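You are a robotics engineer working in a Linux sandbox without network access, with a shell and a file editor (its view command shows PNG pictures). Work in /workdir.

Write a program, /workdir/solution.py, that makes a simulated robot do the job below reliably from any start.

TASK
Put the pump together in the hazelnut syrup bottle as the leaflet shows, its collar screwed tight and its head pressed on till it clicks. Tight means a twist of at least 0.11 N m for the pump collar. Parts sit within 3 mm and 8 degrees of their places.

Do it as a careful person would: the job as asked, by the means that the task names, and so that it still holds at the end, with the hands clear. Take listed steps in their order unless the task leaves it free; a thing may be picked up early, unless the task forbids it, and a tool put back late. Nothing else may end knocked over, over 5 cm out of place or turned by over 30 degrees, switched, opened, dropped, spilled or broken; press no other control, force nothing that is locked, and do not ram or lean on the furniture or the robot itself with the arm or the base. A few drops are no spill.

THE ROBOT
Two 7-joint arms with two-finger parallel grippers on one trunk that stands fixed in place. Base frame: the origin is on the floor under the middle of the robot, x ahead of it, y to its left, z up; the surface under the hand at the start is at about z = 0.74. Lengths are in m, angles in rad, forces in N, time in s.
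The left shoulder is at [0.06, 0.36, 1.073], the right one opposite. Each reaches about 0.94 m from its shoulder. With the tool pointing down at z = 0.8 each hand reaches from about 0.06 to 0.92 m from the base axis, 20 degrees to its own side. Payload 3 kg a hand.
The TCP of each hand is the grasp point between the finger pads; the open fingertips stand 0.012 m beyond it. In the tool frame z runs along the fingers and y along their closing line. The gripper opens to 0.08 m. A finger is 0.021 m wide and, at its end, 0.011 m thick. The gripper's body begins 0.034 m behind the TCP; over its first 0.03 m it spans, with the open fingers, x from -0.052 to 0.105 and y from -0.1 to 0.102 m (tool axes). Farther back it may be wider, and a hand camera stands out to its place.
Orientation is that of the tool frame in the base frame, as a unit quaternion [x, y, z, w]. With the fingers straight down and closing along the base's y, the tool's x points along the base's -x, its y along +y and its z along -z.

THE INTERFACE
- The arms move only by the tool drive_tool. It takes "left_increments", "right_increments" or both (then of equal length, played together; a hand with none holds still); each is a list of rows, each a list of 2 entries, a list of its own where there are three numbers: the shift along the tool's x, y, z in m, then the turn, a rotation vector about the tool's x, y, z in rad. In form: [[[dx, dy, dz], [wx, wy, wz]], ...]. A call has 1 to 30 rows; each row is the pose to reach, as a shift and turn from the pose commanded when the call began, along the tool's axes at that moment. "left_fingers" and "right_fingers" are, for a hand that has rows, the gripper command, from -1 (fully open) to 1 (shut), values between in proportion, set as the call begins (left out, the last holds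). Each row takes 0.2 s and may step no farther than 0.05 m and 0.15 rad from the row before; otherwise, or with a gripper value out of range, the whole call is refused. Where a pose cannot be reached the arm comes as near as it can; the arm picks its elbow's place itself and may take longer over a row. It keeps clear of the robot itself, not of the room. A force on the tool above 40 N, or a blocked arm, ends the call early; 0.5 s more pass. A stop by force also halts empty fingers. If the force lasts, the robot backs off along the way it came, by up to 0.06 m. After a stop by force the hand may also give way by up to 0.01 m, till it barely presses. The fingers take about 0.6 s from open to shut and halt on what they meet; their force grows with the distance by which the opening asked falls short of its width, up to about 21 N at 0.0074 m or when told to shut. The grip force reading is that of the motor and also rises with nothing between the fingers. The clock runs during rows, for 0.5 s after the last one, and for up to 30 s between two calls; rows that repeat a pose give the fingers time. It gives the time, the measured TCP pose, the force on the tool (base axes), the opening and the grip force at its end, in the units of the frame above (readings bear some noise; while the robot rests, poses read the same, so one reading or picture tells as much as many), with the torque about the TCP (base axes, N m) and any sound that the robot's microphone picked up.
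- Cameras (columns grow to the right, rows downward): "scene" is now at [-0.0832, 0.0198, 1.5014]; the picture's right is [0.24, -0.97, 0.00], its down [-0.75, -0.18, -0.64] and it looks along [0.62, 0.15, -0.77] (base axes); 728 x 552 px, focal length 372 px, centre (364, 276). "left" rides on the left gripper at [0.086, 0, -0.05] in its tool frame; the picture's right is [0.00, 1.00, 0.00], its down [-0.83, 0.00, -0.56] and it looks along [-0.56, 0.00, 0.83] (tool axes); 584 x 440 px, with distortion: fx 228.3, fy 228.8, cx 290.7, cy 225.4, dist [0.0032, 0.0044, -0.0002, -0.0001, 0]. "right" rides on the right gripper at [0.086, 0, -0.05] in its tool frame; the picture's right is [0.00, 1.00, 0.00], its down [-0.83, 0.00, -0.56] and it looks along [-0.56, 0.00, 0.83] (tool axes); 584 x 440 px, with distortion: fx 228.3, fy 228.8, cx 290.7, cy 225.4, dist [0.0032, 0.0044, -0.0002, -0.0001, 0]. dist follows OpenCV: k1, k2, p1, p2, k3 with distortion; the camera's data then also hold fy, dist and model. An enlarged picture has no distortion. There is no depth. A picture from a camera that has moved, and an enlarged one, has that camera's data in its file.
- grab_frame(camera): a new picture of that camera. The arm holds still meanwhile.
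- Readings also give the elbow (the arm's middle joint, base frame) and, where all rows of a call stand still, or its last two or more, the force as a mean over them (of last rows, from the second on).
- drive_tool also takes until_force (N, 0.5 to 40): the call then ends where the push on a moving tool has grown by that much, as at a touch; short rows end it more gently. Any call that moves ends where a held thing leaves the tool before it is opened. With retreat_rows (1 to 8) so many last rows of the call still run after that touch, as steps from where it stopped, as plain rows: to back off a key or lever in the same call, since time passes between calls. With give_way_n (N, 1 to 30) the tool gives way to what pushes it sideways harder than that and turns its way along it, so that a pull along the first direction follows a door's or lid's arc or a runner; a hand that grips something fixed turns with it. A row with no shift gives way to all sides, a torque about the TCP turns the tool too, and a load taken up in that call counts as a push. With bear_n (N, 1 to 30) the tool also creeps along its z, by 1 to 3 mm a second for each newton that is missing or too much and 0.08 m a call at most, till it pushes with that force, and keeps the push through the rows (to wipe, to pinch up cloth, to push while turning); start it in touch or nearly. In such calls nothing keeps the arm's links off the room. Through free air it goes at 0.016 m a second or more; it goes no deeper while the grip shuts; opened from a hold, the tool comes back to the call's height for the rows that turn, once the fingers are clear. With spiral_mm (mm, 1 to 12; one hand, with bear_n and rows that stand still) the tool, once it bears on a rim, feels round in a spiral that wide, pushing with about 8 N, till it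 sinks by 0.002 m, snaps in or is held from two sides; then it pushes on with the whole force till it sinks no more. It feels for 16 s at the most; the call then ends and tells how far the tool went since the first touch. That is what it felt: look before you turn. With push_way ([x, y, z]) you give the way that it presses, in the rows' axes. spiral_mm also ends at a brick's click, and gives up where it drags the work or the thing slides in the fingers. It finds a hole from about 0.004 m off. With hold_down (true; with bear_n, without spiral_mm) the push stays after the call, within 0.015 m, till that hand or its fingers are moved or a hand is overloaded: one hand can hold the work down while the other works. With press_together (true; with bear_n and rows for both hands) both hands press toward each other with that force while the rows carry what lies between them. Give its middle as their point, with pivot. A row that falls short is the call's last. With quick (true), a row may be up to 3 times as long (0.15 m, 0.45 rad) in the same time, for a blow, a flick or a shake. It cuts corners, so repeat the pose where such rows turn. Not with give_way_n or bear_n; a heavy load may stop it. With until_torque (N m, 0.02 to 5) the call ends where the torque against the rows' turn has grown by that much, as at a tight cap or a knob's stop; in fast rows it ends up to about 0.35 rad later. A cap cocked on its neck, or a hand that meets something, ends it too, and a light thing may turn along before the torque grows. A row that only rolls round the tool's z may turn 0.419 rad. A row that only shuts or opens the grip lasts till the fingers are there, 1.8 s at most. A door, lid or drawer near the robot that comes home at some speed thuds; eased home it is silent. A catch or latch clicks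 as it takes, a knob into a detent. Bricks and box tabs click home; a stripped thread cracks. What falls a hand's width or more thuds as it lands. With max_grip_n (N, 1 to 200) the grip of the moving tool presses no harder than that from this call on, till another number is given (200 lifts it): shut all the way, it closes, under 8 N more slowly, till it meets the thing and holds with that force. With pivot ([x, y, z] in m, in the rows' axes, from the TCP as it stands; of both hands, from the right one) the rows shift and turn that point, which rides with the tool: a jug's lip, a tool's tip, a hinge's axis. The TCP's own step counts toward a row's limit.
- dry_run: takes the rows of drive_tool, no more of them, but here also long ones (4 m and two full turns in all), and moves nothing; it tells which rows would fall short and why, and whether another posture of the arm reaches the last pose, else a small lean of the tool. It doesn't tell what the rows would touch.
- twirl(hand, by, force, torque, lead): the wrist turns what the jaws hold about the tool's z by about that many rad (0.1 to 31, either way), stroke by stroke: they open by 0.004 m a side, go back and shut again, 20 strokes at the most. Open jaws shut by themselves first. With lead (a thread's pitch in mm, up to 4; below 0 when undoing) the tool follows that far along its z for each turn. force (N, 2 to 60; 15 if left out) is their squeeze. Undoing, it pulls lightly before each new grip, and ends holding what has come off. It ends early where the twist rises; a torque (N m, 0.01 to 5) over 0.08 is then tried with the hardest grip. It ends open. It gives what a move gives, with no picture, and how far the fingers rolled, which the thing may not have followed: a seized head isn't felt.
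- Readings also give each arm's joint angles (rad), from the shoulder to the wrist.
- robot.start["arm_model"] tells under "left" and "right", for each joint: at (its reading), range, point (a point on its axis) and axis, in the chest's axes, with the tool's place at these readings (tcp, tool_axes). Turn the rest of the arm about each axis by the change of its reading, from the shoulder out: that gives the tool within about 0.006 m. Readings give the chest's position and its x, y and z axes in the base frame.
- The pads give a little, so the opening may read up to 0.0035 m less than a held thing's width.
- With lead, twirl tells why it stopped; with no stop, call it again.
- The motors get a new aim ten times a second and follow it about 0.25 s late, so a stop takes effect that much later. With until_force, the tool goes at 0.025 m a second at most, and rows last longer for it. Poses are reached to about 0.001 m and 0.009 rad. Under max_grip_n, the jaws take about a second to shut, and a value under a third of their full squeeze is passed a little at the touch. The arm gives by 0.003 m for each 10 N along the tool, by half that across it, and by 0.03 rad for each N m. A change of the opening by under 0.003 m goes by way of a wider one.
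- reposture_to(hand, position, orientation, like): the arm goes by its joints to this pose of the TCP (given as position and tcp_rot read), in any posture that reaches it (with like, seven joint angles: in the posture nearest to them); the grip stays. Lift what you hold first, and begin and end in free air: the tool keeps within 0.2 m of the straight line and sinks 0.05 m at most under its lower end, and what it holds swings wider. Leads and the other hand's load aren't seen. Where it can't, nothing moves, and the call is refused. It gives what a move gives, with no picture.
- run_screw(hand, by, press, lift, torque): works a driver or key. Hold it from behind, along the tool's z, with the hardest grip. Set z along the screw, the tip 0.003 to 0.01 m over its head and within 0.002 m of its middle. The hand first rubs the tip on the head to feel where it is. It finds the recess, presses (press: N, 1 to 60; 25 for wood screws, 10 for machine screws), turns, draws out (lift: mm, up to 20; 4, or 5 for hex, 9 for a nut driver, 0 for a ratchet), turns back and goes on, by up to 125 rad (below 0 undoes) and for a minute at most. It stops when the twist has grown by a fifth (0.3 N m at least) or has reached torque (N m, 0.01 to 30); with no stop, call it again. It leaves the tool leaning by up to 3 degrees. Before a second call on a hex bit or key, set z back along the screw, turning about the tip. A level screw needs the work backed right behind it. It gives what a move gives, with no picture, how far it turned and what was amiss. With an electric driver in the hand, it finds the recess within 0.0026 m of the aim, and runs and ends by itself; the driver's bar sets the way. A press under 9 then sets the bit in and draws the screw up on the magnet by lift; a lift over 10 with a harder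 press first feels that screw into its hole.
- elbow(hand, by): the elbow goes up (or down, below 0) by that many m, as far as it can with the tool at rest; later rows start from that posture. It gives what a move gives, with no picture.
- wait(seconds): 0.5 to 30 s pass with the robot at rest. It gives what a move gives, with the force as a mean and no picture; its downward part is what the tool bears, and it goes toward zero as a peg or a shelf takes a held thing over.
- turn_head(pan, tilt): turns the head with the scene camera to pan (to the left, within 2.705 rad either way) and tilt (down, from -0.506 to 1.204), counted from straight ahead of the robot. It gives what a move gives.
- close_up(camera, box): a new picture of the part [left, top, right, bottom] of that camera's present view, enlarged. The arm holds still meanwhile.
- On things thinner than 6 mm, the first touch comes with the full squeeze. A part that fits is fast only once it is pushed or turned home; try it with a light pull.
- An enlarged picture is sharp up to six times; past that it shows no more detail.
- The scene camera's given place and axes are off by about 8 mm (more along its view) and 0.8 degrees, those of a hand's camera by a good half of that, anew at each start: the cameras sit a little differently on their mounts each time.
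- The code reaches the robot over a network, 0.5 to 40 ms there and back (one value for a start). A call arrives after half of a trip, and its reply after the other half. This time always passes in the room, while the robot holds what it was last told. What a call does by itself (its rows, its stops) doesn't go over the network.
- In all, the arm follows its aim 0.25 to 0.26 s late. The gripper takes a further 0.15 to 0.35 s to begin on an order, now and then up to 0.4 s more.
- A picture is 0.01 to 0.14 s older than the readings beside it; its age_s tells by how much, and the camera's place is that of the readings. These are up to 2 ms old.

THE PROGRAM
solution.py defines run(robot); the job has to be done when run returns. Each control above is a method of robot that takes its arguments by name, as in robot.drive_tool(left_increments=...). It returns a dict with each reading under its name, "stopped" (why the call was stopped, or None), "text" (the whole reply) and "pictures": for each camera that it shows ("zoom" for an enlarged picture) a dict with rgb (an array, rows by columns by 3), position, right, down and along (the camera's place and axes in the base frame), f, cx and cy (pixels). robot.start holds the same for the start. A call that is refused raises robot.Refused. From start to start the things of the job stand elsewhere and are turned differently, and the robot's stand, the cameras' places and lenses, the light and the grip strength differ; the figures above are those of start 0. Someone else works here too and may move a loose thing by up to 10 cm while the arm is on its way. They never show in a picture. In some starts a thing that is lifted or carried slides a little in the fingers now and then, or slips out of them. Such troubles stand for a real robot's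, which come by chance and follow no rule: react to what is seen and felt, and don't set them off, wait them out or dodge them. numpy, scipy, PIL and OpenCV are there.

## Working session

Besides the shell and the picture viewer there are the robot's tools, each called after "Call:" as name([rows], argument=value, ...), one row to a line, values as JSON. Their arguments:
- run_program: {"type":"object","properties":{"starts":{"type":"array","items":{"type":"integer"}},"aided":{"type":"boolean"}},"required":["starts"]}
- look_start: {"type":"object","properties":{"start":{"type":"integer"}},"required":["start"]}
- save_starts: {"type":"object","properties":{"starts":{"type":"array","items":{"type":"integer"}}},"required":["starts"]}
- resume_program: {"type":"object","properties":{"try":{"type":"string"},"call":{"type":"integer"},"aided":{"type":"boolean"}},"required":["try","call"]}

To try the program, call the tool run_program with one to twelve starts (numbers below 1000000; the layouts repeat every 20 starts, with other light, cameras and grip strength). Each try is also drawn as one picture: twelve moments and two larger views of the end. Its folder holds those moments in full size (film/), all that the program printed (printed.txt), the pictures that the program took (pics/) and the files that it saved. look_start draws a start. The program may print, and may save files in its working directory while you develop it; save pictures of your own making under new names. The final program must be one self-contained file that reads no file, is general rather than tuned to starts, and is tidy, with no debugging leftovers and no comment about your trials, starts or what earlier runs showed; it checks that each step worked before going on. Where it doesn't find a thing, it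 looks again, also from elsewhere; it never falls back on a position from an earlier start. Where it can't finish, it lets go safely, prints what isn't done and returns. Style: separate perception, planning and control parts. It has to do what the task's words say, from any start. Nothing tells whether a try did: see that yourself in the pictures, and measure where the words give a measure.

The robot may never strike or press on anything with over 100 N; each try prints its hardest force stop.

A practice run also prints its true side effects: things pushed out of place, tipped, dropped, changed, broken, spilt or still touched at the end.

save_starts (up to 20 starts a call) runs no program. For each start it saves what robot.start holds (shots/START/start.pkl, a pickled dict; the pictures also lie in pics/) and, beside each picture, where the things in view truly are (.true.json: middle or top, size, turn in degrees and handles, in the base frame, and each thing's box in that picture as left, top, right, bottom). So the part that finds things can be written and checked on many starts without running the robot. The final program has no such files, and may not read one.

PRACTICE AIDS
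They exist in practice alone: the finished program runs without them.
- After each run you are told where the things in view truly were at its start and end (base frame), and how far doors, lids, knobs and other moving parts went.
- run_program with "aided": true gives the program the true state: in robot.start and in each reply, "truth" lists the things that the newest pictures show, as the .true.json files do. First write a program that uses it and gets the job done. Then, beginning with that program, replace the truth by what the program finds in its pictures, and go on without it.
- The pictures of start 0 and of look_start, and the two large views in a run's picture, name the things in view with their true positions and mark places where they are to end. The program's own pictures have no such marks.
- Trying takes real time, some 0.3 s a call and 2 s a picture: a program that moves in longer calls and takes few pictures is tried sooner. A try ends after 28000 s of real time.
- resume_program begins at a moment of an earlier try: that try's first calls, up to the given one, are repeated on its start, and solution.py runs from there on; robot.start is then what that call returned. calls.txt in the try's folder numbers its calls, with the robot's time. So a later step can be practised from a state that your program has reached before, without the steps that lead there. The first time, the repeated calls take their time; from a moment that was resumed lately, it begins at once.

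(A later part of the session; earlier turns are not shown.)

```bash
cd /workdir && cat src/30_plan.py src/40_control.py
```

```text
# ======================================================================================
# Planning: stances, the arms' reach, obstacles, routes and grasps
# ======================================================================================

DOWN = np.diag([-1.0, 1.0, -1.0])
TIP_CORNERS = lattice([-0.0105, 0.0105], 0, FINGERTIP)
FULL_OPENING = 0.08
HOVER = 0.04


class Stance(NamedTuple):
    """Where the TCP is and how the hand is turned.

    At zero angles the fingers point down and the camera is on the robot's side; a lean above zero lowers the camera.
    """
    p: np.ndarray
    yaw: float = 0.0
    lean: float = 0.0
    roll: float = 0.0

    @property
    def tool(self):
        return Pose(self.p, about_z(self.yaw) @ about_y(-self.lean) @ DOWN @ about_z(self.roll))

    def at(self, p):
        return self._replace(p=np.asarray(p, float))

    def raised(self, height):
        return self.at(self.p + height * UP)

    def matching(self, tool):
        """The stance with this roll, and angles near these, that gives the tool's pose."""
        rotation = tool.R @ about_z(-self.roll) @ DOWN
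        yaw = self.yaw + wrap(heading(rotation[:, 1]) - math.pi / 2 - self.yaw)
        forward = about_z(-yaw) @ rotation[:, 0]
        return Stance(tool.p, yaw, self.lean + wrap(math.atan2(forward[2], forward[0]) - self.lean), self.roll)

    def towards(self, goal, step, angle):
        """Evenly spaced stances up to the goal, no farther apart than the step and the angle."""
        start, change = np.r_[self.p, self[1:]], np.r_[goal.p, goal[1:]] - np.r_[self.p, self[1:]]
        count = max(1, math.ceil(max(length(change[:3]) / step,
                                     math.hypot(change[4], abs(change[3]) + abs(change[5])) / angle)))
        return [Stance(row[:3], *row[3:]) for row in start + change * np.arange(1, count + 1)[:, None] / count]


def box_surface(x, y, z, step):
    axes = [np.linspace(low, high, 2 + int((high - low) / step)) for low, high in (x, y, z)]
    points = lattice(*axes)
    return points[((points == points.min(0)) | (points == points.max(0))).any(1)]


def with_radius(points, radius):
    return np.column_stack([points, np.full(len(points), radius)])


FINGER = np.vstack([lattice(np.linspace(-wide, wide, 5), np.linspace(0, thick, 4), z) for z, wide, thick in MM * np.array(
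    [(12, 10.5, 12), (6, 10.5, 14.3), (0, 10.5, 14.3), (-6, 10.5, 16), (-13, 11, 20), (-20, 11, 24), (-28, 11.5, 27)])])
HAND_BODY = np.vstack([
    with_radius(box_surface((-0.032, 0.032), (-0.102, 0.102), (-0.105, -0.034), 0.011), 0.005),
    with_radius(box_surface((-0.052, -0.028), (-0.017, 0.017), (-0.078, -0.036), 0.009), 0.005),
    with_radius(box_surface((0.03, 0.105), (-0.018, 0.018), (-0.071, -0.036), 0.009), 0.005),
    with_radius(lattice(0, 0, [-0.13, -0.17, -0.21, -0.25]), 0.06),
    with_radius(lattice(0, -0.06, -0.128), 0.04)])


def hand_balls(opening):
    """The hand as balls in the tool's frame, rows of x, y, z and a radius that includes the margin to keep."""
    finger = FINGER + [0, opening / 2, 0]
    return np.vstack([with_radius(np.vstack([finger, finger * [1, -1, 1]]), 0.001), HAND_BODY])


class Block(NamedTuple):
    """An obstacle: a box with the given half sizes, grown sideways by the radius."""
    pose: Pose
    half: np.ndarray
    radius: float = 0.0

    @classmethod
    def between(cls, low, high, frame=Pose(np.zeros(3)), radius=0.0):
        return cls(frame @ Pose(np.add(low, high) / 2), np.subtract(high, low) / 2, radius)

    def distance(self, points):
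        x, y, z = (np.abs(self.pose.local(points)) - self.half).T
        flat = np.hypot(np.maximum(x, 0), np.maximum(y, 0)) + np.minimum(np.maximum(x, y), 0) - self.radius
        return np.hypot(np.maximum(flat, 0), np.maximum(z, 0)) + np.minimum(np.maximum(flat, z), 0)


def blocks_of(thing, pose):
    shape = thing.shape
    if thing is LEAFLET:
        return [Block.between((0, -0.215, 0), (0.2, 0.215, 0.31), pose @ Pose(np.zeros(3), about_y(30 * DEG)))]
    blocks = [Block.between((0, 0, low[1]), (0, 0, high[1]), pose, max(low[0], high[0]))
              for low, high in zip(shape.profile, shape.profile[1:]) if high[1] - low[1] > MM]
    if len(shape.wire):
        blocks.append(Block.between(shape.wire.min(0) - shape.wire_radius, shape.wire.max(0) + shape.wire_radius, pose))
    if thing is STAND:
        blocks.append(Block.between((0.054, 0, 0), (0.152, 0, 0.026), pose, 0.012))
    return blocks


ROBOT_BLOCKS = [Block.between((-0.3, -0.36, 0), (0.06, 0.36, 1.15), radius=0.1)]
NEIGHBOURS_TALL = [Block.between((0.3, 0.52, 0), (1.2, 1.2, 0.98)), Block.between((0.7, 0.42, 0), (1.2, 1.2, 1.02)),
                   Block.between((0.7, -1.2, 0), (1.2, -0.48, 1.02))]
NEIGHBOURS_LOW = [Block.between((0.3, 0.39, 0), (1.2, 1.2, 0.775)), Block.between((0.3, -1.2, 0), (1.2, -0.46, 0.83))]


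class Room:
    """The obstacles, made from the known things and the neighbours' workplaces on either side."""

    def __init__(self, known, wary=True):
        self.blocks = [block for thing, pose in known.items() for block in blocks_of(thing, pose)]
        self.blocks += ROBOT_BLOCKS + NEIGHBOURS_TALL + (NEIGHBOURS_LOW if wary else [])
        tops = [pose(thing.shape.skin)[:, 2].max() for thing, pose in known.items() if thing is not LEAFLET]
        self.ceiling = max([TABLE + 0.16, *tops]) + 0.02

    def clearance(self, balls, enough=0.015):
        """The least gap between the balls and the obstacles, up to what counts as enough."""
        points, radii = balls[:, :3], balls[:, 3]
        if (points[:, 2] - radii).min() < TABLE:
            return -1.0
        middle = (points.min(0) + points.max(0)) / 2
        extent = (np.linalg.norm(points - middle, axis=1) + radii).max()
        near = [block for block in self.blocks if block.distance(middle[None])[0] < extent + enough]
        return min([enough] + [(block.distance(points) - radii).min() for block in near])

    def hand_clearance(self, stance, opening):
        balls = hand_balls(opening)
        return self.clearance(np.column_stack([stance.tool(balls[:, :3]), balls[:, 3]]))

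    def route(self, start, goal, load, extra=0.0):
        """Corners of a way up over all loose things, across and down; the load is points in the tool's frame."""
        balls = np.vstack([hand_balls(FULL_OPENING), with_radius(load, 0)])
        depth = max((balls[:, 3] - balls[:, :3] @ stance.tool.R[2]).max()
                    for stance in [start] + start.towards(goal, 1, 0.3))
        safe = self.ceiling + depth + extra
        return [start.raised(max(0, safe - start.p[2])), goal.raised(max(0, safe - goal.p[2])), goal]


class Arm:
    """An arm's kinematics. Like the robot, it follows the tool with the least motion of its joints."""

    def __init__(self, model, chest):
        self.readings, self.limits = np.array(model["at"]), np.array(model["range"])
        self.points, self.axes = chest(model["point"]), unit(model["axis"]) @ chest.R.T
        self.tool = chest @ Pose(np.array(model["tcp"]), np.array(model["tool_axes"]).T)
        self.skews = np.array([np.cross(np.eye(3), axis) for axis in self.axes])

    def forward(self, joints):
        """The tool's pose, and a point on and the direction of each joint's axis."""
        angles = (joints - self.readings)[:, None, None]
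        turns = np.eye(3) + np.sin(angles) * self.skews + (1 - np.cos(angles)) * self.skews @ self.skews
        rotation, shift, points, axes = np.eye(3), np.zeros(3), np.empty((7, 3)), np.empty((7, 3))
        for k in range(7):
            points[k], axes[k] = rotation @ self.points[k] + shift, rotation @ self.axes[k]
            rotation = rotation @ turns[k]
            shift = points[k] - rotation @ self.points[k]
        return Pose(shift, rotation) @ self.tool, points, axes

    def solve(self, joints, goal):
        """The joints that reach the goal from these, or None where they fall short or come near a limit."""
        for _ in range(6):
            tool, points, axes = self.forward(joints)
            miss = np.r_[goal.p - tool.p, 0.3 * turn_of(goal.R @ tool.R.T)]
            if length(miss) < 1.5 * MM:
                free = np.minimum(joints - self.limits[:, 0], self.limits[:, 1] - joints)
                return joints if free.min() > 0.08 and joints[3] > 0.65 else None
            slope = np.vstack([np.cross(axes, tool.p - points).T, 0.3 * axes.T])
            joints = joints + slope.T @ np.linalg.solve(slope @ slope.T + 1e-4 * np.eye(6), miss)
        return None

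    def follow(self, joints, corners, room, opening):
        """The joints at the end of a way through the corners, or None if it is out of reach or blocked."""
        way = [stance for a, b in zip(corners, corners[1:]) for stance in a.towards(b, 0.05, 0.25)]
        postures = []
        for stance in way:
            joints = self.solve(joints, stance.tool)
            if joints is None:
                return None
            postures.append(joints)
        for stance, posture in zip(way[::-1], postures[::-1]):
            elbow, wrist = self.forward(posture)[1][[3, 5]]
            if room.clearance(with_radius(np.linspace(wrist, (elbow + wrist) / 2, 4), 0.07)) < 0:
                return None
            if length((stance.p - corners[0].p)[:2]) > 0.01 and room.hand_clearance(stance, opening) < 0:
                return None
        return joints


class Grasp(NamedTuple):
    """A way to grip a part: the stance, the opening on the way there, the part's width there and its pose in the tool."""
    stance: Stance
    opening: float
    width: float
    hold: Pose


def grip_on(part, pose):
    return part.from_side if is_lying(pose) else part.from_top if pose.axis[2] > 0 else part.from_foot


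def grasp_at(part, pose, yaw, lean, spare):
    """The grasp of the resting part at these angles, its fingers opened by the spare beyond the part's width."""
    grip, stance = grip_on(part, pose), Stance(pose.p, yaw, lean)
    outward = -pose.axis if grip is part.from_foot else pose.axis
    tips = TIP_CORNERS @ stance.tool.R.T
    p = pose.on_axis(grip.limit) + outward * ((-tips @ outward).max() + 0.8 * MM)
    floor = pose(part.shape.skin)[:, 2].min() + 1.5 * MM
    stance = stance.at(p).raised(max(0, floor - p[2] - tips[:, 2].min()))
    return Grasp(stance, grip.width + spare, grip.width, stance.tool.inverse() @ pose)


def end_for_end(part, pose):
    return pose @ Pose(part.shape.height * UP, np.diag([1.0, -1.0, -1.0]))


def grasps(part, pose, room):
    """Yields each free grasp of the resting part with its cost."""
    if grip_on(part, pose) is None:
        return
    if is_lying(pose):
        poses = [pose, end_for_end(part, pose)] if part is SPRING else [pose]
        options = [(each, heading(each.axis) + yaw, lean * DEG)
                   for each in poses for yaw in (0, math.pi) for lean in (0, -10, -20, 10)]
    else:
        yaws = span(180 * DEG, 15 * DEG)[1:]
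        if part is HEAD and pose.axis[2] > 0:
            yaws = np.add.outer([0, math.pi], span(24 * DEG, 12 * DEG)).ravel() + heading(pose.R[:, 0])
        options = [(pose, yaw, lean * DEG) for yaw in yaws for lean in (0, -15, 15, -30, 30)]
    for each, yaw, lean in options:
        for spare in (0.016, 0.009):
            grasp = grasp_at(part, each, wrap(yaw), lean, spare)
            gap = room.hand_clearance(grasp.stance, grasp.opening)
            if gap > 0:
                yield 4 * abs(lean) + 150 * max(0, 0.012 - gap) + 60 * (0.016 - spare), grasp
                break


def regrasp(part, pose, grasp):
    """The same kind of grasp for the part's newly measured pose."""
    before = grasp.stance.tool @ grasp.hold
    if before.axis @ pose.axis < 0:
        pose = end_for_end(part, pose)
    column = 2 if is_lying(pose) else 0
    turned = wrap(heading(pose.R[:, column]) - heading(before.R[:, column])) if column or part is HEAD else 0
    return grasp_at(part, pose, grasp.stance.yaw + turned, grasp.stance.lean, grasp.opening - grasp.width)


def centred(hold):
    """The hold after the flat pads have pushed the part's axis into the plane between them."""
    axis = unit(hold.axis * [1, 0, 1])
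    return Pose(hold.p * [1, 0, 1], turn(np.cross(hold.axis, axis)) @ hold.R)


def backed(stance, distance):
    return stance.at(stance.p - distance * stance.tool.axis)


def takings(part, pose, yaw):
    """Yields, with their costs, the grasps of a hand at that yaw on the top of a part that is held out level."""
    level = Stance(pose.on_axis(part.from_top.limit + FINGERTIP + 0.005), yaw, -math.pi / 2)
    level = level._replace(yaw=yaw + wrap(heading(pose.axis) - yaw), lean=-math.acos(pose.axis[2]))
    spout = heading(level.tool.R.T @ pose.R[:, 0])
    for roll in wrap(np.add.outer([0, math.pi], span(20 * DEG, 10 * DEG)).ravel() + spout) if part is HEAD else [0]:
        stance = level._replace(roll=roll)
        cost = abs(roll) + 2 * abs(math.sin(roll - spout)) * (part is HEAD)
        yield cost, Grasp(stance, part.from_top.width + 0.02, part.from_top.width, stance.tool.inverse() @ pose)


def upright_lean(hold):
    """The lean of the hand at which the held part stands upright."""
    return math.atan2(-hold.axis[0], -hold.axis[2])


def carrying(hold, yaw, foot):
    """The stance at this yaw that holds the part upright with its foot at that place."""
    stance = Stance(np.zeros(3), yaw, upright_lean(hold))
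    return stance.at(foot - stance.tool(hold.p))


def spout_yaw(hold, spout):
    """The hand's yaw at which the upright head's spout has that heading."""
    return wrap(spout - heading(carrying(hold, 0, np.zeros(3)).tool.R @ hold.R[:, 0]))


def release_height(part, hold):
    """The height of the part's foot when it is let go: at its seat, unless the fingers would meet the rim first."""
    tips = carrying(hold, 0, np.zeros(3)).tool(TIP_CORNERS)[:, 2].min()
    return TABLE + max(part.seat + (THREAD_DEPTH if part is COLLAR else 0), part.rim + 1.2 * MM - tips)


def placings(hold, foot, near, spout=None):
    """Stances that hold the part upright on the foot, those near the given yaw first."""
    yaws = span(300 * DEG, 20 * DEG) if spout is None else spout_yaw(hold, spout) + span(math.tau, math.tau)
    return [carrying(hold, yaw, foot) for yaw in sorted(yaws, key=lambda yaw: abs(yaw - near))]


def free_spots(room):
    """Places on the table to set a part down on, the roomiest first."""
    spots = lattice(np.arange(0.42, 0.62, 0.04), span(0.16, 0.04), TABLE)
    gaps = [room.clearance(with_radius(spot + np.outer([0.005, 0.05, 0.1], UP), 0), 0.11) for spot in spots]
    return spots[np.argsort(np.abs(spots[:, 1]) / 10 - np.array(gaps))][:8]


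# ======================================================================================
# Control: the hands and their cameras
# ======================================================================================

FAST, GENTLE, CREEP = 0.035, 0.012, 0.003
CALIBRATION_BOXES = {0.04: ([100, 265, 332, 440], [252, 265, 484, 440]),
                     FULL_OPENING: ([60, 265, 292, 440], [292, 265, 524, 440])}


class Hand:
    """One arm with its gripper and camera. It keeps its stance, and the part that it holds with that part's hold."""

    def __init__(self, robot, side, readings):
        self.robot, self.side, self.readings = robot, side, readings
        self.sign = 1 if side == "left" else -1
        chest = Pose(np.array(readings["chest position"]), np.array(readings["chest axes"]).T)
        self.arm = Arm(readings["arm_model"][side], chest)
        self.stance = Stance(np.zeros(3)).matching(self.tool)
        self.lookout = Stance(np.array([0.35, 0.17 * self.sign, 1.09]))
        self.rest = Stance(np.array([0.36, 0.55 * self.sign, 1.15]))
        self.ready_joints = self.joints
        self.part = self.hold = None
        self.lens = robot.start["pictures"][side]
        self.mount = self.stated_mount = self.tool.inverse() @ stated_pose(self.lens)

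    def read(self, name):
        return np.array(self.readings[f"{self.side}_{name}"], float)

    @property
    def tool(self):
        return Pose(self.read("position"), Rotation.from_quat(self.read("tcp_rot")).as_matrix())

    @property
    def joints(self):
        return self.read("joint angles")

    @property
    def width(self):
        return float(self.read("width"))

    @property
    def foot(self):
        return self.tool(self.hold.p)

    @property
    def load(self):
        return self.hold(self.part.shape.skin) if self.part else np.zeros((0, 3))

    def spare_turn(self, way):
        """How far the wrist of the hand pointing down can still turn counterclockwise (1) or clockwise (-1)."""
        way *= self.sign
        return way * (self.arm.limits[6, int(way > 0)] - self.joints[6]) - 0.3

    def drive(self, rows, opening=None, near=None, **options):
        """Plays rows of shift and turn; tells whether the call ran to its end."""
        options[f"{self.side}_increments"] = [[list(map(float, half)) for half in row] for row in rows]
        if opening is not None:
            options[f"{self.side}_fingers"] = 1 - 2 * min(opening, FULL_OPENING) / FULL_OPENING
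        self.readings.update(self.robot.drive_tool(**options))
        tool = self.tool
        nearest = min(near or [self.stance], key=lambda s: length(s.p - tool.p) + length(s.tool.R - tool.R))
        self.stance = nearest.matching(tool)
        return not self.readings["stopped"]

    def stay(self, rows=1, **options):
        return self.drive(np.zeros((rows, 2, 3)), **options)

    def move(self, *corners, step=FAST, **options):
        """Goes straight from corner to corner; tells whether it was not stopped on the way."""
        way = []
        for corner in corners:
            leg = (way[-1] if way else self.stance).towards(corner, step, 0.12)
            way += way[-1:] * (len(leg) > 1) + leg
        askew = turn_of(self.stance.tool.R.T @ self.tool.R)
        count = int(length(askew) / 0.03) * (length(askew) > 0.03)
        if count:
            self.drive([((0, 0, 0), -askew * (k + 1) / count) for k in range(min(count, 30))])
        for first in range(0, len(way), 22):
            tool, batch = self.tool, way[first:first + 22]
            rows = [(tool.local(stance.p), turn_of(tool.R.T @ stance.tool.R)) for stance in batch]
            if not self.drive(rows, near=batch, **options):
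                return False
        return True

    def go(self, *corners, step=FAST, **options):
        """A move through free air, which has to arrive."""
        if not self.move(*corners, step=step, **options):
            raise Setback(f"the {self.side} hand was stopped: {self.readings['stopped']}")
        if length(self.tool.p - corners[-1].p) > 0.008:
            raise Setback(f"the {self.side} hand fell short")

    def settle(self, goal):
        """Goes to the goal and corrects what is left of the arm's error."""
        for _ in range(4):
            self.go(goal, step=GENTLE)
            if length(self.tool.p - goal.p) < 0.4 * MM:
                break

    def way_to(self, goal, room, opening, start=None, joints=None, load=None):
        """The corners of a free way to the goal and the joints there, or None."""
        start, joints = start or self.stance, self.joints if joints is None else joints
        for extra in (0, 0.08):
            corners = room.route(start, goal, self.load if load is None else load, extra)
            end = self.arm.follow(joints, [start] + corners, room, opening)
            if end is not None:
                return corners, end
        return None

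    def travel(self, goal, room):
        """Goes over the loose things to the goal, by way of the ready posture where there is no direct way."""
        way = self.way_to(goal, room, self.width)
        if way is None:
            self.straighten(room)
            way = self.way_to(goal, room, self.width)
        if way is None:
            raise Setback(f"the {self.side} hand has no way to its goal")
        self.go(*way[0])

    def straighten(self, room):
        """Rises and takes the ready posture at the lookout."""
        self.move(room.route(self.stance, self.lookout, self.load, 0.06)[0])
        orientation = Rotation.from_matrix(self.lookout.tool.R).as_quat()
        try:
            self.readings.update(self.robot.reposture_to(hand=self.side, position=self.lookout.p.tolist(),
                                                         orientation=orientation.tolist(), like=self.ready_joints.tolist()))
        except self.robot.Refused as refusal:
            raise Setback(f"the {self.side} arm cannot take its ready posture: {refusal}")
        self.stance = self.lookout.matching(self.tool)

    def set_opening(self, opening):
        """Opens or shuts the fingers and waits till they rest."""
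        self.stay(opening=opening)
        for _ in range(3):
            before = self.width
            self.stay()
            if abs(self.width - before) < 0.3 * MM:
                break

    def grip(self, width):
        """Shuts the fingers; tells whether something about that wide is between them."""
        self.set_opening(0)
        return -0.004 < self.width - width < 0.003

    def let_go(self, spare=0.014):
        self.part = self.hold = None
        self.set_opening(self.width + spare)

    def twist(self, count):
        """The twist that the hand puts on its work, clockwise from above, as a mean of so many readings."""
        torques = []
        for _ in range(count):
            self.readings.update(self.robot.wait(seconds=0.5))
            torques.append(self.read("ft_torque")[2])
        return float(np.mean(torques))

    def view(self, picture, whole=None):
        tool = stated_pose(picture) @ self.stated_mount.inverse()
        return View(picture, tool, self.mount, self.width + (MM if self.part else 0), whole)

    def whole_view(self):
        return self.view(self.robot.grab_frame(camera=self.side)["pictures"][self.side])

    def close_view(self, points, margin, whole=None):
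        """An enlarged picture of the points, with so much room round them."""
        lens = View(self.lens, self.tool, self.mount, self.width)
        pixels = np.clip(lens.project(points), 0, lens.size)
        needed = np.ptp(pixels, axis=0) + 2 * margin * lens.scale(np.mean(points, 0))
        half = lens.size / 2 * np.clip((needed / lens.size).max(), 1 / 6, 0.95)
        centre = np.clip((pixels.min(0) + pixels.max(0)) / 2, half, lens.size - half)
        box = np.rint(np.r_[centre - half, centre + half]).astype(int).tolist()
        return self.view(self.robot.close_up(camera=self.side, box=box)["pictures"]["zoom"], whole)

    def calibrate(self):
        """Finds the camera's true mount from the own fingers; tells whether that worked."""
        shots = []
        for opening, boxes in CALIBRATION_BOXES.items():
            self.set_opening(opening)
            shots += [(self.robot.close_up(camera=self.side, box=box)["pictures"]["zoom"], opening) for box in boxes]
        whole = self.robot.grab_frame(camera=self.side)["pictures"][self.side]
        mount, _ = refine_mount([(whole, FULL_OPENING)], rough_mount(whole, self.mount, FULL_OPENING), (5, 4))
        mount, share = refine_mount(shots, mount, (6, 4, 4))
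        if share > 0.55:
            self.mount = mount
        return share > 0.55
```

```bash
cd /workdir && cat src/50_scene.py dbg.py
```

```text
# ======================================================================================
# The scene: what is known of the things, kept up to date through the hands' cameras
# ======================================================================================

SURE = {BOTTLE: 0.45, BARREL: 0.4, SPRING: 0.38, PLUNGER: 0.7, COLLAR: 0.5, HEAD: 0.5}
SEARCH_ORDER = (LEAFLET, STAND, BOTTLE, BARREL, HEAD, COLLAR, PLUNGER, SPRING)


class Scene:
    """The poses of the things that stand about, and of the parts that are in the bottle."""

    def __init__(self):
        self.poses = {}
        self.fitted = []

    def room(self, wary=True):
        return Room(self.poses, wary)

    def screens(self, thing, hand=None):
        held = [(hand.part.shape, hand.tool @ hand.hold)] if hand and hand.part else []
        hollow = [BOTTLE, *self.fitted] if thing in self.fitted else []
        inside = hollow[hollow.index(thing) + 1:] if thing is BARREL and hollow else []
        return screens_of({other: pose for other, pose in self.poses.items() if other is not SPRING or other not in inside},
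                          thing) + held

    def put_bottle(self, pose):
        """Notes the bottle's pose; what is in it goes along."""
        shift = (pose.p - self.poses.get(BOTTLE, pose).p) * [1, 1, 0]
        self.poses[BOTTLE] = Pose(np.r_[pose.p[:2], TABLE])
        for part in self.fitted:
            self.poses[part] = Pose(self.poses[part].p + shift, self.poses[part].R)

    def seat_of(self, part):
        return self.poses[BOTTLE].p + part.seat * UP

    @property
    def tip(self):
        """The thing whose top the next part goes onto or into."""
        return PLUNGER if PLUNGER in self.fitted else BARREL if BARREL in self.fitted else BOTTLE

    @property
    def mouth(self):
        return self.poses[self.tip].on_axis(self.tip.shape.height)

    def survey(self, hands, things):
        """Checks or finds the things from where the hands are; gives those that were not found."""
        wholes, missing = [hand.whole_view() for hand in hands], []
        for thing in (thing for thing in SEARCH_ORDER if thing in things):
            if thing in self.poses and self._still_there(hands, thing):
                continue
            known = {other: pose for other, pose in self.poses.items()
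                     if other is not thing and (thing is not BOTTLE or other not in self.fitted)}
            pose = self._spot(hands, wholes, thing, known)
            if pose is None:
                missing.append(thing)
                if thing is not BOTTLE:
                    self.poses.pop(thing, None)
            elif thing is BOTTLE:
                self.put_bottle(pose)
            else:
                self.poses[thing] = pose
        return missing

    def _still_there(self, hands, thing):
        if thing is LEAFLET:
            return True
        pose = self.poses[thing]
        for hand in hands:
            view = hand.close_view(pose(thing.shape.skin), 0.02)
            match = track(view, thing, pose, self.screens(thing, hand), 4 * MM)
            if match.visible > 0.5 and match.support > (0.45 if thing is SPRING else 0.55):
                return length(match.pose.p - pose.p) < 0.005
        return False

    def _spot(self, hands, wholes, thing, known):
        if thing in (LEAFLET, STAND):
            score, pose = max(seeds(thing, wholes, known, 1), default=(0, None), key=lambda seed: seed[0])
            if score < 0.55:
                return None
            if thing is LEAFLET:
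                return Pose(pose((0.01, 0, 0)), pose.R)
            matches = [track(hand.close_view(pose(thing.shape.skin), 0.02), thing, pose, [], 8 * MM) for hand in hands]
            return max(matches, key=lambda match: match.support * match.visible).pose
        best = (0.0, None)
        for first, view, point in self._leads(hands, wholes, thing, known):
            size = thing.shape.height / 2 + 0.05
            others = [hand.close_view([point], size, whole) for hand, whole in zip(hands, wholes) if hand is not first]
            best = max(best, identify([view] + others, thing, point, known), key=lambda verdict: verdict[0])
            if best[0] > SURE[thing]:
                break
        return best[1] if best[0] > 0.65 * SURE[thing] else None

    @staticmethod
    def _leads(hands, wholes, thing, known):
        """Yields places worth a close look, each with the hand that saw it and that hand's enlarged picture."""
        size = thing.shape.height / 2 + 0.05
        if thing is BOTTLE or thing is BARREL and STAND in known:
            feet = ([pose.p for _, pose in seeds(thing, wholes, known, 2)] if thing is BOTTLE
                    else [known[STAND].p + STAND_HEIGHT * UP])
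            for foot, (hand, whole) in itertools.product(feet, zip(hands, wholes)):
                yield hand, hand.close_view([foot + thing.shape.height / 2 * UP], size, whole), foot + thing.shape.middle
        if thing is BOTTLE:
            return
        leads = [(score, pose.p + 0.014 * UP, hand, whole) for hand, whole in zip(hands, wholes)
                 for score, pose in seeds(thing, [whole], known, 8 if thing is SPRING else 3) if score > 0.25]
        examined = []
        for _, point, hand, whole in sorted(leads, key=lambda lead: -lead[0]):
            if any(other is hand and view.contains(view.project(point + lattice([-0.02, 0.02], [-0.02, 0.02], 0))).all()
                   for other, view in examined):
                continue
            view = hand.close_view([point], size, whole)
            examined.append((hand, view))
            for score, pose in seeds(thing, [view], known, 2 if thing is SPRING else 1):
                if score > (0.5 if thing is SPRING else 0.3):
                    yield hand, view, pose.p + 0.014 * UP

    def check_bottle_roughly(self, hand):
        """Makes sure that the bottle shows nowhere but where it is known to be."""
        known = {thing: self.poses[thing] for thing in (LEAFLET, BOTTLE)}
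        for score, pose in seeds(BOTTLE, [hand.whole_view()], known, 2):
            if score > 0.6 and 0.03 < length(pose.p - self.poses[BOTTLE].p) < 0.12:
                raise Setback("the bottle has been moved")

    def check_stand(self, hand):
        pose = self.poses[STAND]
        match = track(hand.close_view(pose(STAND.shape.skin), 0.01), STAND, pose, self.screens(STAND, hand), 4 * MM)
        if match.visible > 0.4 and match.support > 0.6:
            self.poses[STAND] = match.pose

    def check_part(self, hand, part, reach):
        """Measures a loose part anew from close by."""
        pose = self.poses[part]
        view = hand.close_view(pose(part.shape.skin), reach + 0.008)
        slack = leeway(2, 0.2, 2 if part is BARREL else 0.5, 10)
        starts = [pose] + [other for other in supported(view, part, pose, self.poses) if abs(other.p[2] - pose.p[2]) > 0.006]
        matches = [track(view, part, start, self.screens(part), reach, slack) for start in starts]
        match = max(matches, key=lambda match: match.support + 0.03 * (match is matches[0]))
        if match.visible < 0.25:
            return pose
        if match.support < 0.3:
            raise Setback(f"the {part.name} is not where it was")
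        self.poses[part] = match.pose
        return match.pose

    def check_bottle(self, hand, reach=6 * MM):
        pose = self.poses[BOTTLE]
        view = hand.close_view(pose(BOTTLE.shape.skin), reach + 0.005)
        match = track(view, BOTTLE, pose, self.screens(BOTTLE, hand), reach, leeway(2, 0.1, 0.1, 5))
        if match.visible > 0.25:
            if match.support < 0.3:
                raise Setback("the bottle is not where it was")
            self.put_bottle(match.pose)

    def check_mouth(self, hand):
        """Measures the bottle and then the top of what is in it."""
        self.check_bottle(hand)
        tip = self.tip
        if tip is not BOTTLE:
            view = hand.close_view([self.mouth, self.mouth - 0.02 * UP], 0.018)
            slack = leeway(1.5, 0.2, 2 if tip is PLUNGER else 0.5, 5)
            match = track(view, tip, self.poses[tip], self.screens(tip, hand), 3 * MM, slack)
            if match.visible > 0.5 and match.support < 0.3:
                raise Setback(f"the {tip.name} does not show in the bottle")
            if match.visible > 0.3 and match.support > 0.3:
                self.poses[tip] = match.pose

    def check_hold(self, hand):
        """Measures how the hand holds its part."""
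        part = hand.part
        view = hand.close_view(hand.tool(hand.load), 0.014)
        view.tool, view.camera = Pose(np.zeros(3)), hand.mount
        match = find_hold(view, part, hand.hold)
        if match.support < 0.25:
            raise Setback(f"the {part.name} does not show in the fingers")
        hand.hold = match.pose

    def check_spring(self, hand):
        """Tells whether coils show in the barrel, which the camera has to look down into."""
        view = hand.close_view([self.mouth], 0.02)
        match = track(view, BARREL, self.poses[BARREL], self.screens(BARREL), 2 * MM)
        disc = lattice(span(6 * MM, 0.3 * MM), span(6 * MM, 0.3 * MM), BARREL.shape.height)
        pixels = view.project(match.pose(disc[np.hypot(disc[:, 0], disc[:, 1]) < 6 * MM]))
        share = sample(fine_detail(view, 0.5 * MM * view.scale(self.mouth)), pixels).mean()
        print("   coils", share)
        return match.support > 0.3 and share > 0.12

    def check_seat(self, hand, part, expected, rises):
        """Measures a part in the bottle, at one of the rises over its expected pose; gives its pose or None."""
        self.check_bottle(hand)
        expected = Pose(np.r_[self.mouth[:2] if part is HEAD else self.poses[BOTTLE].p[:2], expected.p[2]], expected.R)
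        points = expected(part.shape.skin)
        view = hand.close_view(points[points[:, 2] > TABLE + 0.13], 0.02)
        match = track(view, part, expected, self.screens(part), 1.6 * MM, leeway(0.7, 2, 2, 10), rises)
        return match.pose if match.support > 0.3 else None



# ---------------- development hooks (not part of the final program) ----------------
import time as _time
np.set_printoptions(precision=2, suppress=True, linewidth=200)
_T = {}; _N = [0]; _t0 = _time.time(); _job = [None]
_NAMES = {BOTTLE: 'hazelnut syrup bottle', STAND: 'drying stand', BARREL: 'pump barrel', SPRING: 'pump spring', PLUNGER: 'pump plunger', COLLAR: 'pump collar', HEAD: 'pump head'}
class _Spy:
    def __init__(s, robot): s._r = robot; s.start = robot.start; s.Refused = robot.Refused; s.n = 0
    def __getattr__(s, k):
        f = getattr(s._r, k)
        def g(**a):
            r = f(**a); s.n += 1; s.t = r.get('time_s', getattr(s, 't', 0))
            for t in r.get('truth') or []: _T[t['name']] = dict(t, n=s.n)
            h = [l for l in r['text'].split('\n') if 'heard' in l]
            if k == 'reposture_to': print('      [%d] reposture' % s.n, r.get('left_joint angles'), r.get('right_joint angles'))
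            if h: print('      [%d]' % s.n, h)
            if r.get('stopped'): print('      [%d] stopped:' % s.n, r['stopped'][:90])
            return r
        return g
def _err(thing, pose):
    t = _T.get(_NAMES.get(thing))
    if not t or t['n'] < _job[0].spy.n - 1: return 'at %s' % (pose.p * 1000).round(1)
    lo, hi = thing.shape.skin.min(0), thing.shape.skin.max(0)
    c = pose((lo + hi) / 2)
    if thing is HEAD: c = pose((0.0195, 0, 0.0127))
    w = _job[0].worker; e = about_z(-w.stance.yaw) @ (c - t['centre']) * 1000
    extra = ' dyaw %.1f' % (wrap(heading(pose.R[:, 0]) - t['yaw'] * DEG + math.pi / 2) / DEG) if thing is HEAD else ''
    if thing is BOTTLE: extra = ' yaw %s collar %s' % (t['yaw'], [_T[k][f] for k in ('pump collar',) if k in _T for f in ('centre', 'yaw')] if COLLAR in _job[0].scene.fitted else '')
    return 'err %s tilt %.1f/%s true %s%s' % (e.round(1), pose.tilt / DEG, t['tilt'], t['centre'], extra)
def _save(view, items, tag):
    im = cv2.resize(view.rgb, None, fx=1.5, fy=1.5, interpolation=cv2.INTER_CUBIC)
    for shape, pose, screens in items:
        for u, v in (view.project(outline(view, shape, pose, 0.8 * MM, screens)[0]) + 0.5) * 1.5 - 0.5:
            if abs(u) < 1e4 and abs(v) < 1e4: cv2.circle(im, (int(round(u)), int(round(v))), 1, (255, 255, 0), -1)
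    cv2.imwrite('dbg_%04d_%s.jpg' % (_job[0].spy.n, tag), im[::-1, ::-1, ::-1], [1, 80])
_track, _find_hold, _identify = track, find_hold, identify
_quiet = [False]
import pickle as _pickle
def _keep(kind, view, *args):
    v = {k: getattr(view, k) for k in ('size', 'focal', 'centre', 'distortion', 'opening')}
    v.update(rgb=cv2.imencode('.png', view.rgb)[1], tool=tuple(view.tool), camera=tuple(view.camera))
    with open('looks.pkl', 'ab') as f: _pickle.dump((kind, _job[0].spy.n, v, args, {k: t for k, t in _T.items() if t['n'] >= _job[0].spy.n - 1}), f)
_SHAPES = {t.shape: t.name for t in SEARCH_ORDER}
def track(view, thing, pose, screens, reach, *a, **k):
    m = _track(view, thing, pose, screens, reach, *a, **k)
    if not _quiet[0]:
        print('    [%d] track %s su %.2f vi %.2f moved %s %s' % (_job[0].spy.n, thing.name, m.support, m.visible, (m.pose.p - pose.p) * 1000, _err(thing, m.pose)))
        _save(view, [(thing.shape, m.pose, screens)], thing.name.split()[-1])
        _keep('track', view, thing.name, tuple(pose), [(_SHAPES[s], tuple(p)) for s, p in screens], reach, a, k)
    return m
def find_hold(view, part, hold):
    m = _find_hold(view, part, hold); hand = [h for h in _job[0].hands if h.part][0]
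    print('    [%d] hold %s su %.2f vi %.2f moved %s pitch %.1f w %.1f %s' % (_job[0].spy.n, part.name, m.support, m.visible, (m.pose.p - hold.p) * 1000, wrap(upright_lean(m.pose) - upright_lean(hold)) / DEG, hand.width * 1000, _err(part, hand.tool @ m.pose)))
    _save(view, [(part.shape, m.pose, [])], 'hold'); _keep('hold', view, part.name, tuple(hold), tuple(hand.tool))
    return m
def identify(views, thing, point, known):
    _quiet[0] = True; c, p = _identify(views, thing, point, known); _quiet[0] = False
    print('    [%d] identify %s near %s credit %.2f %s' % (_job[0].spy.n, thing.name, point[:2] * 1000, c, _err(thing, p) if p else ''))
    return c, p
def _wrap(name, show=None):
    f = getattr(Job, name)
    def g(self, *a):
        print('  [%d t=%.0f real=%.0f] %s %s' % (self.spy.n, getattr(self.spy, 't', 0), _time.time() - _t0, name, [getattr(x, 'name', getattr(x, 'side', '')) for x in a]))
        r = f(self, *a)
        if show: print('     ->', show(r))
        return r
    setattr(Job, name, g)
_wrap('choose_grasp', lambda r: '%s p %s yaw %.0f lean %.0f open %.0f' % (r[0].side, r[1].stance.p * 1000, r[1].stance.yaw / DEG, r[1].stance.lean / DEG, r[1].opening * 1000))
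for _n in ('insert', 'hand_over', 'set_down', 'recover', 'confirm_seat', 'screw_down', 'find_label', 'finish'): _wrap(_n)
def run(robot):
    import traceback
    spy = _Spy(robot); job = _job[0] = Job(spy); job.spy = spy
    try:
        job.carry_out()
    except Exception:
        print(traceback.format_exc())
    job.finish()
```

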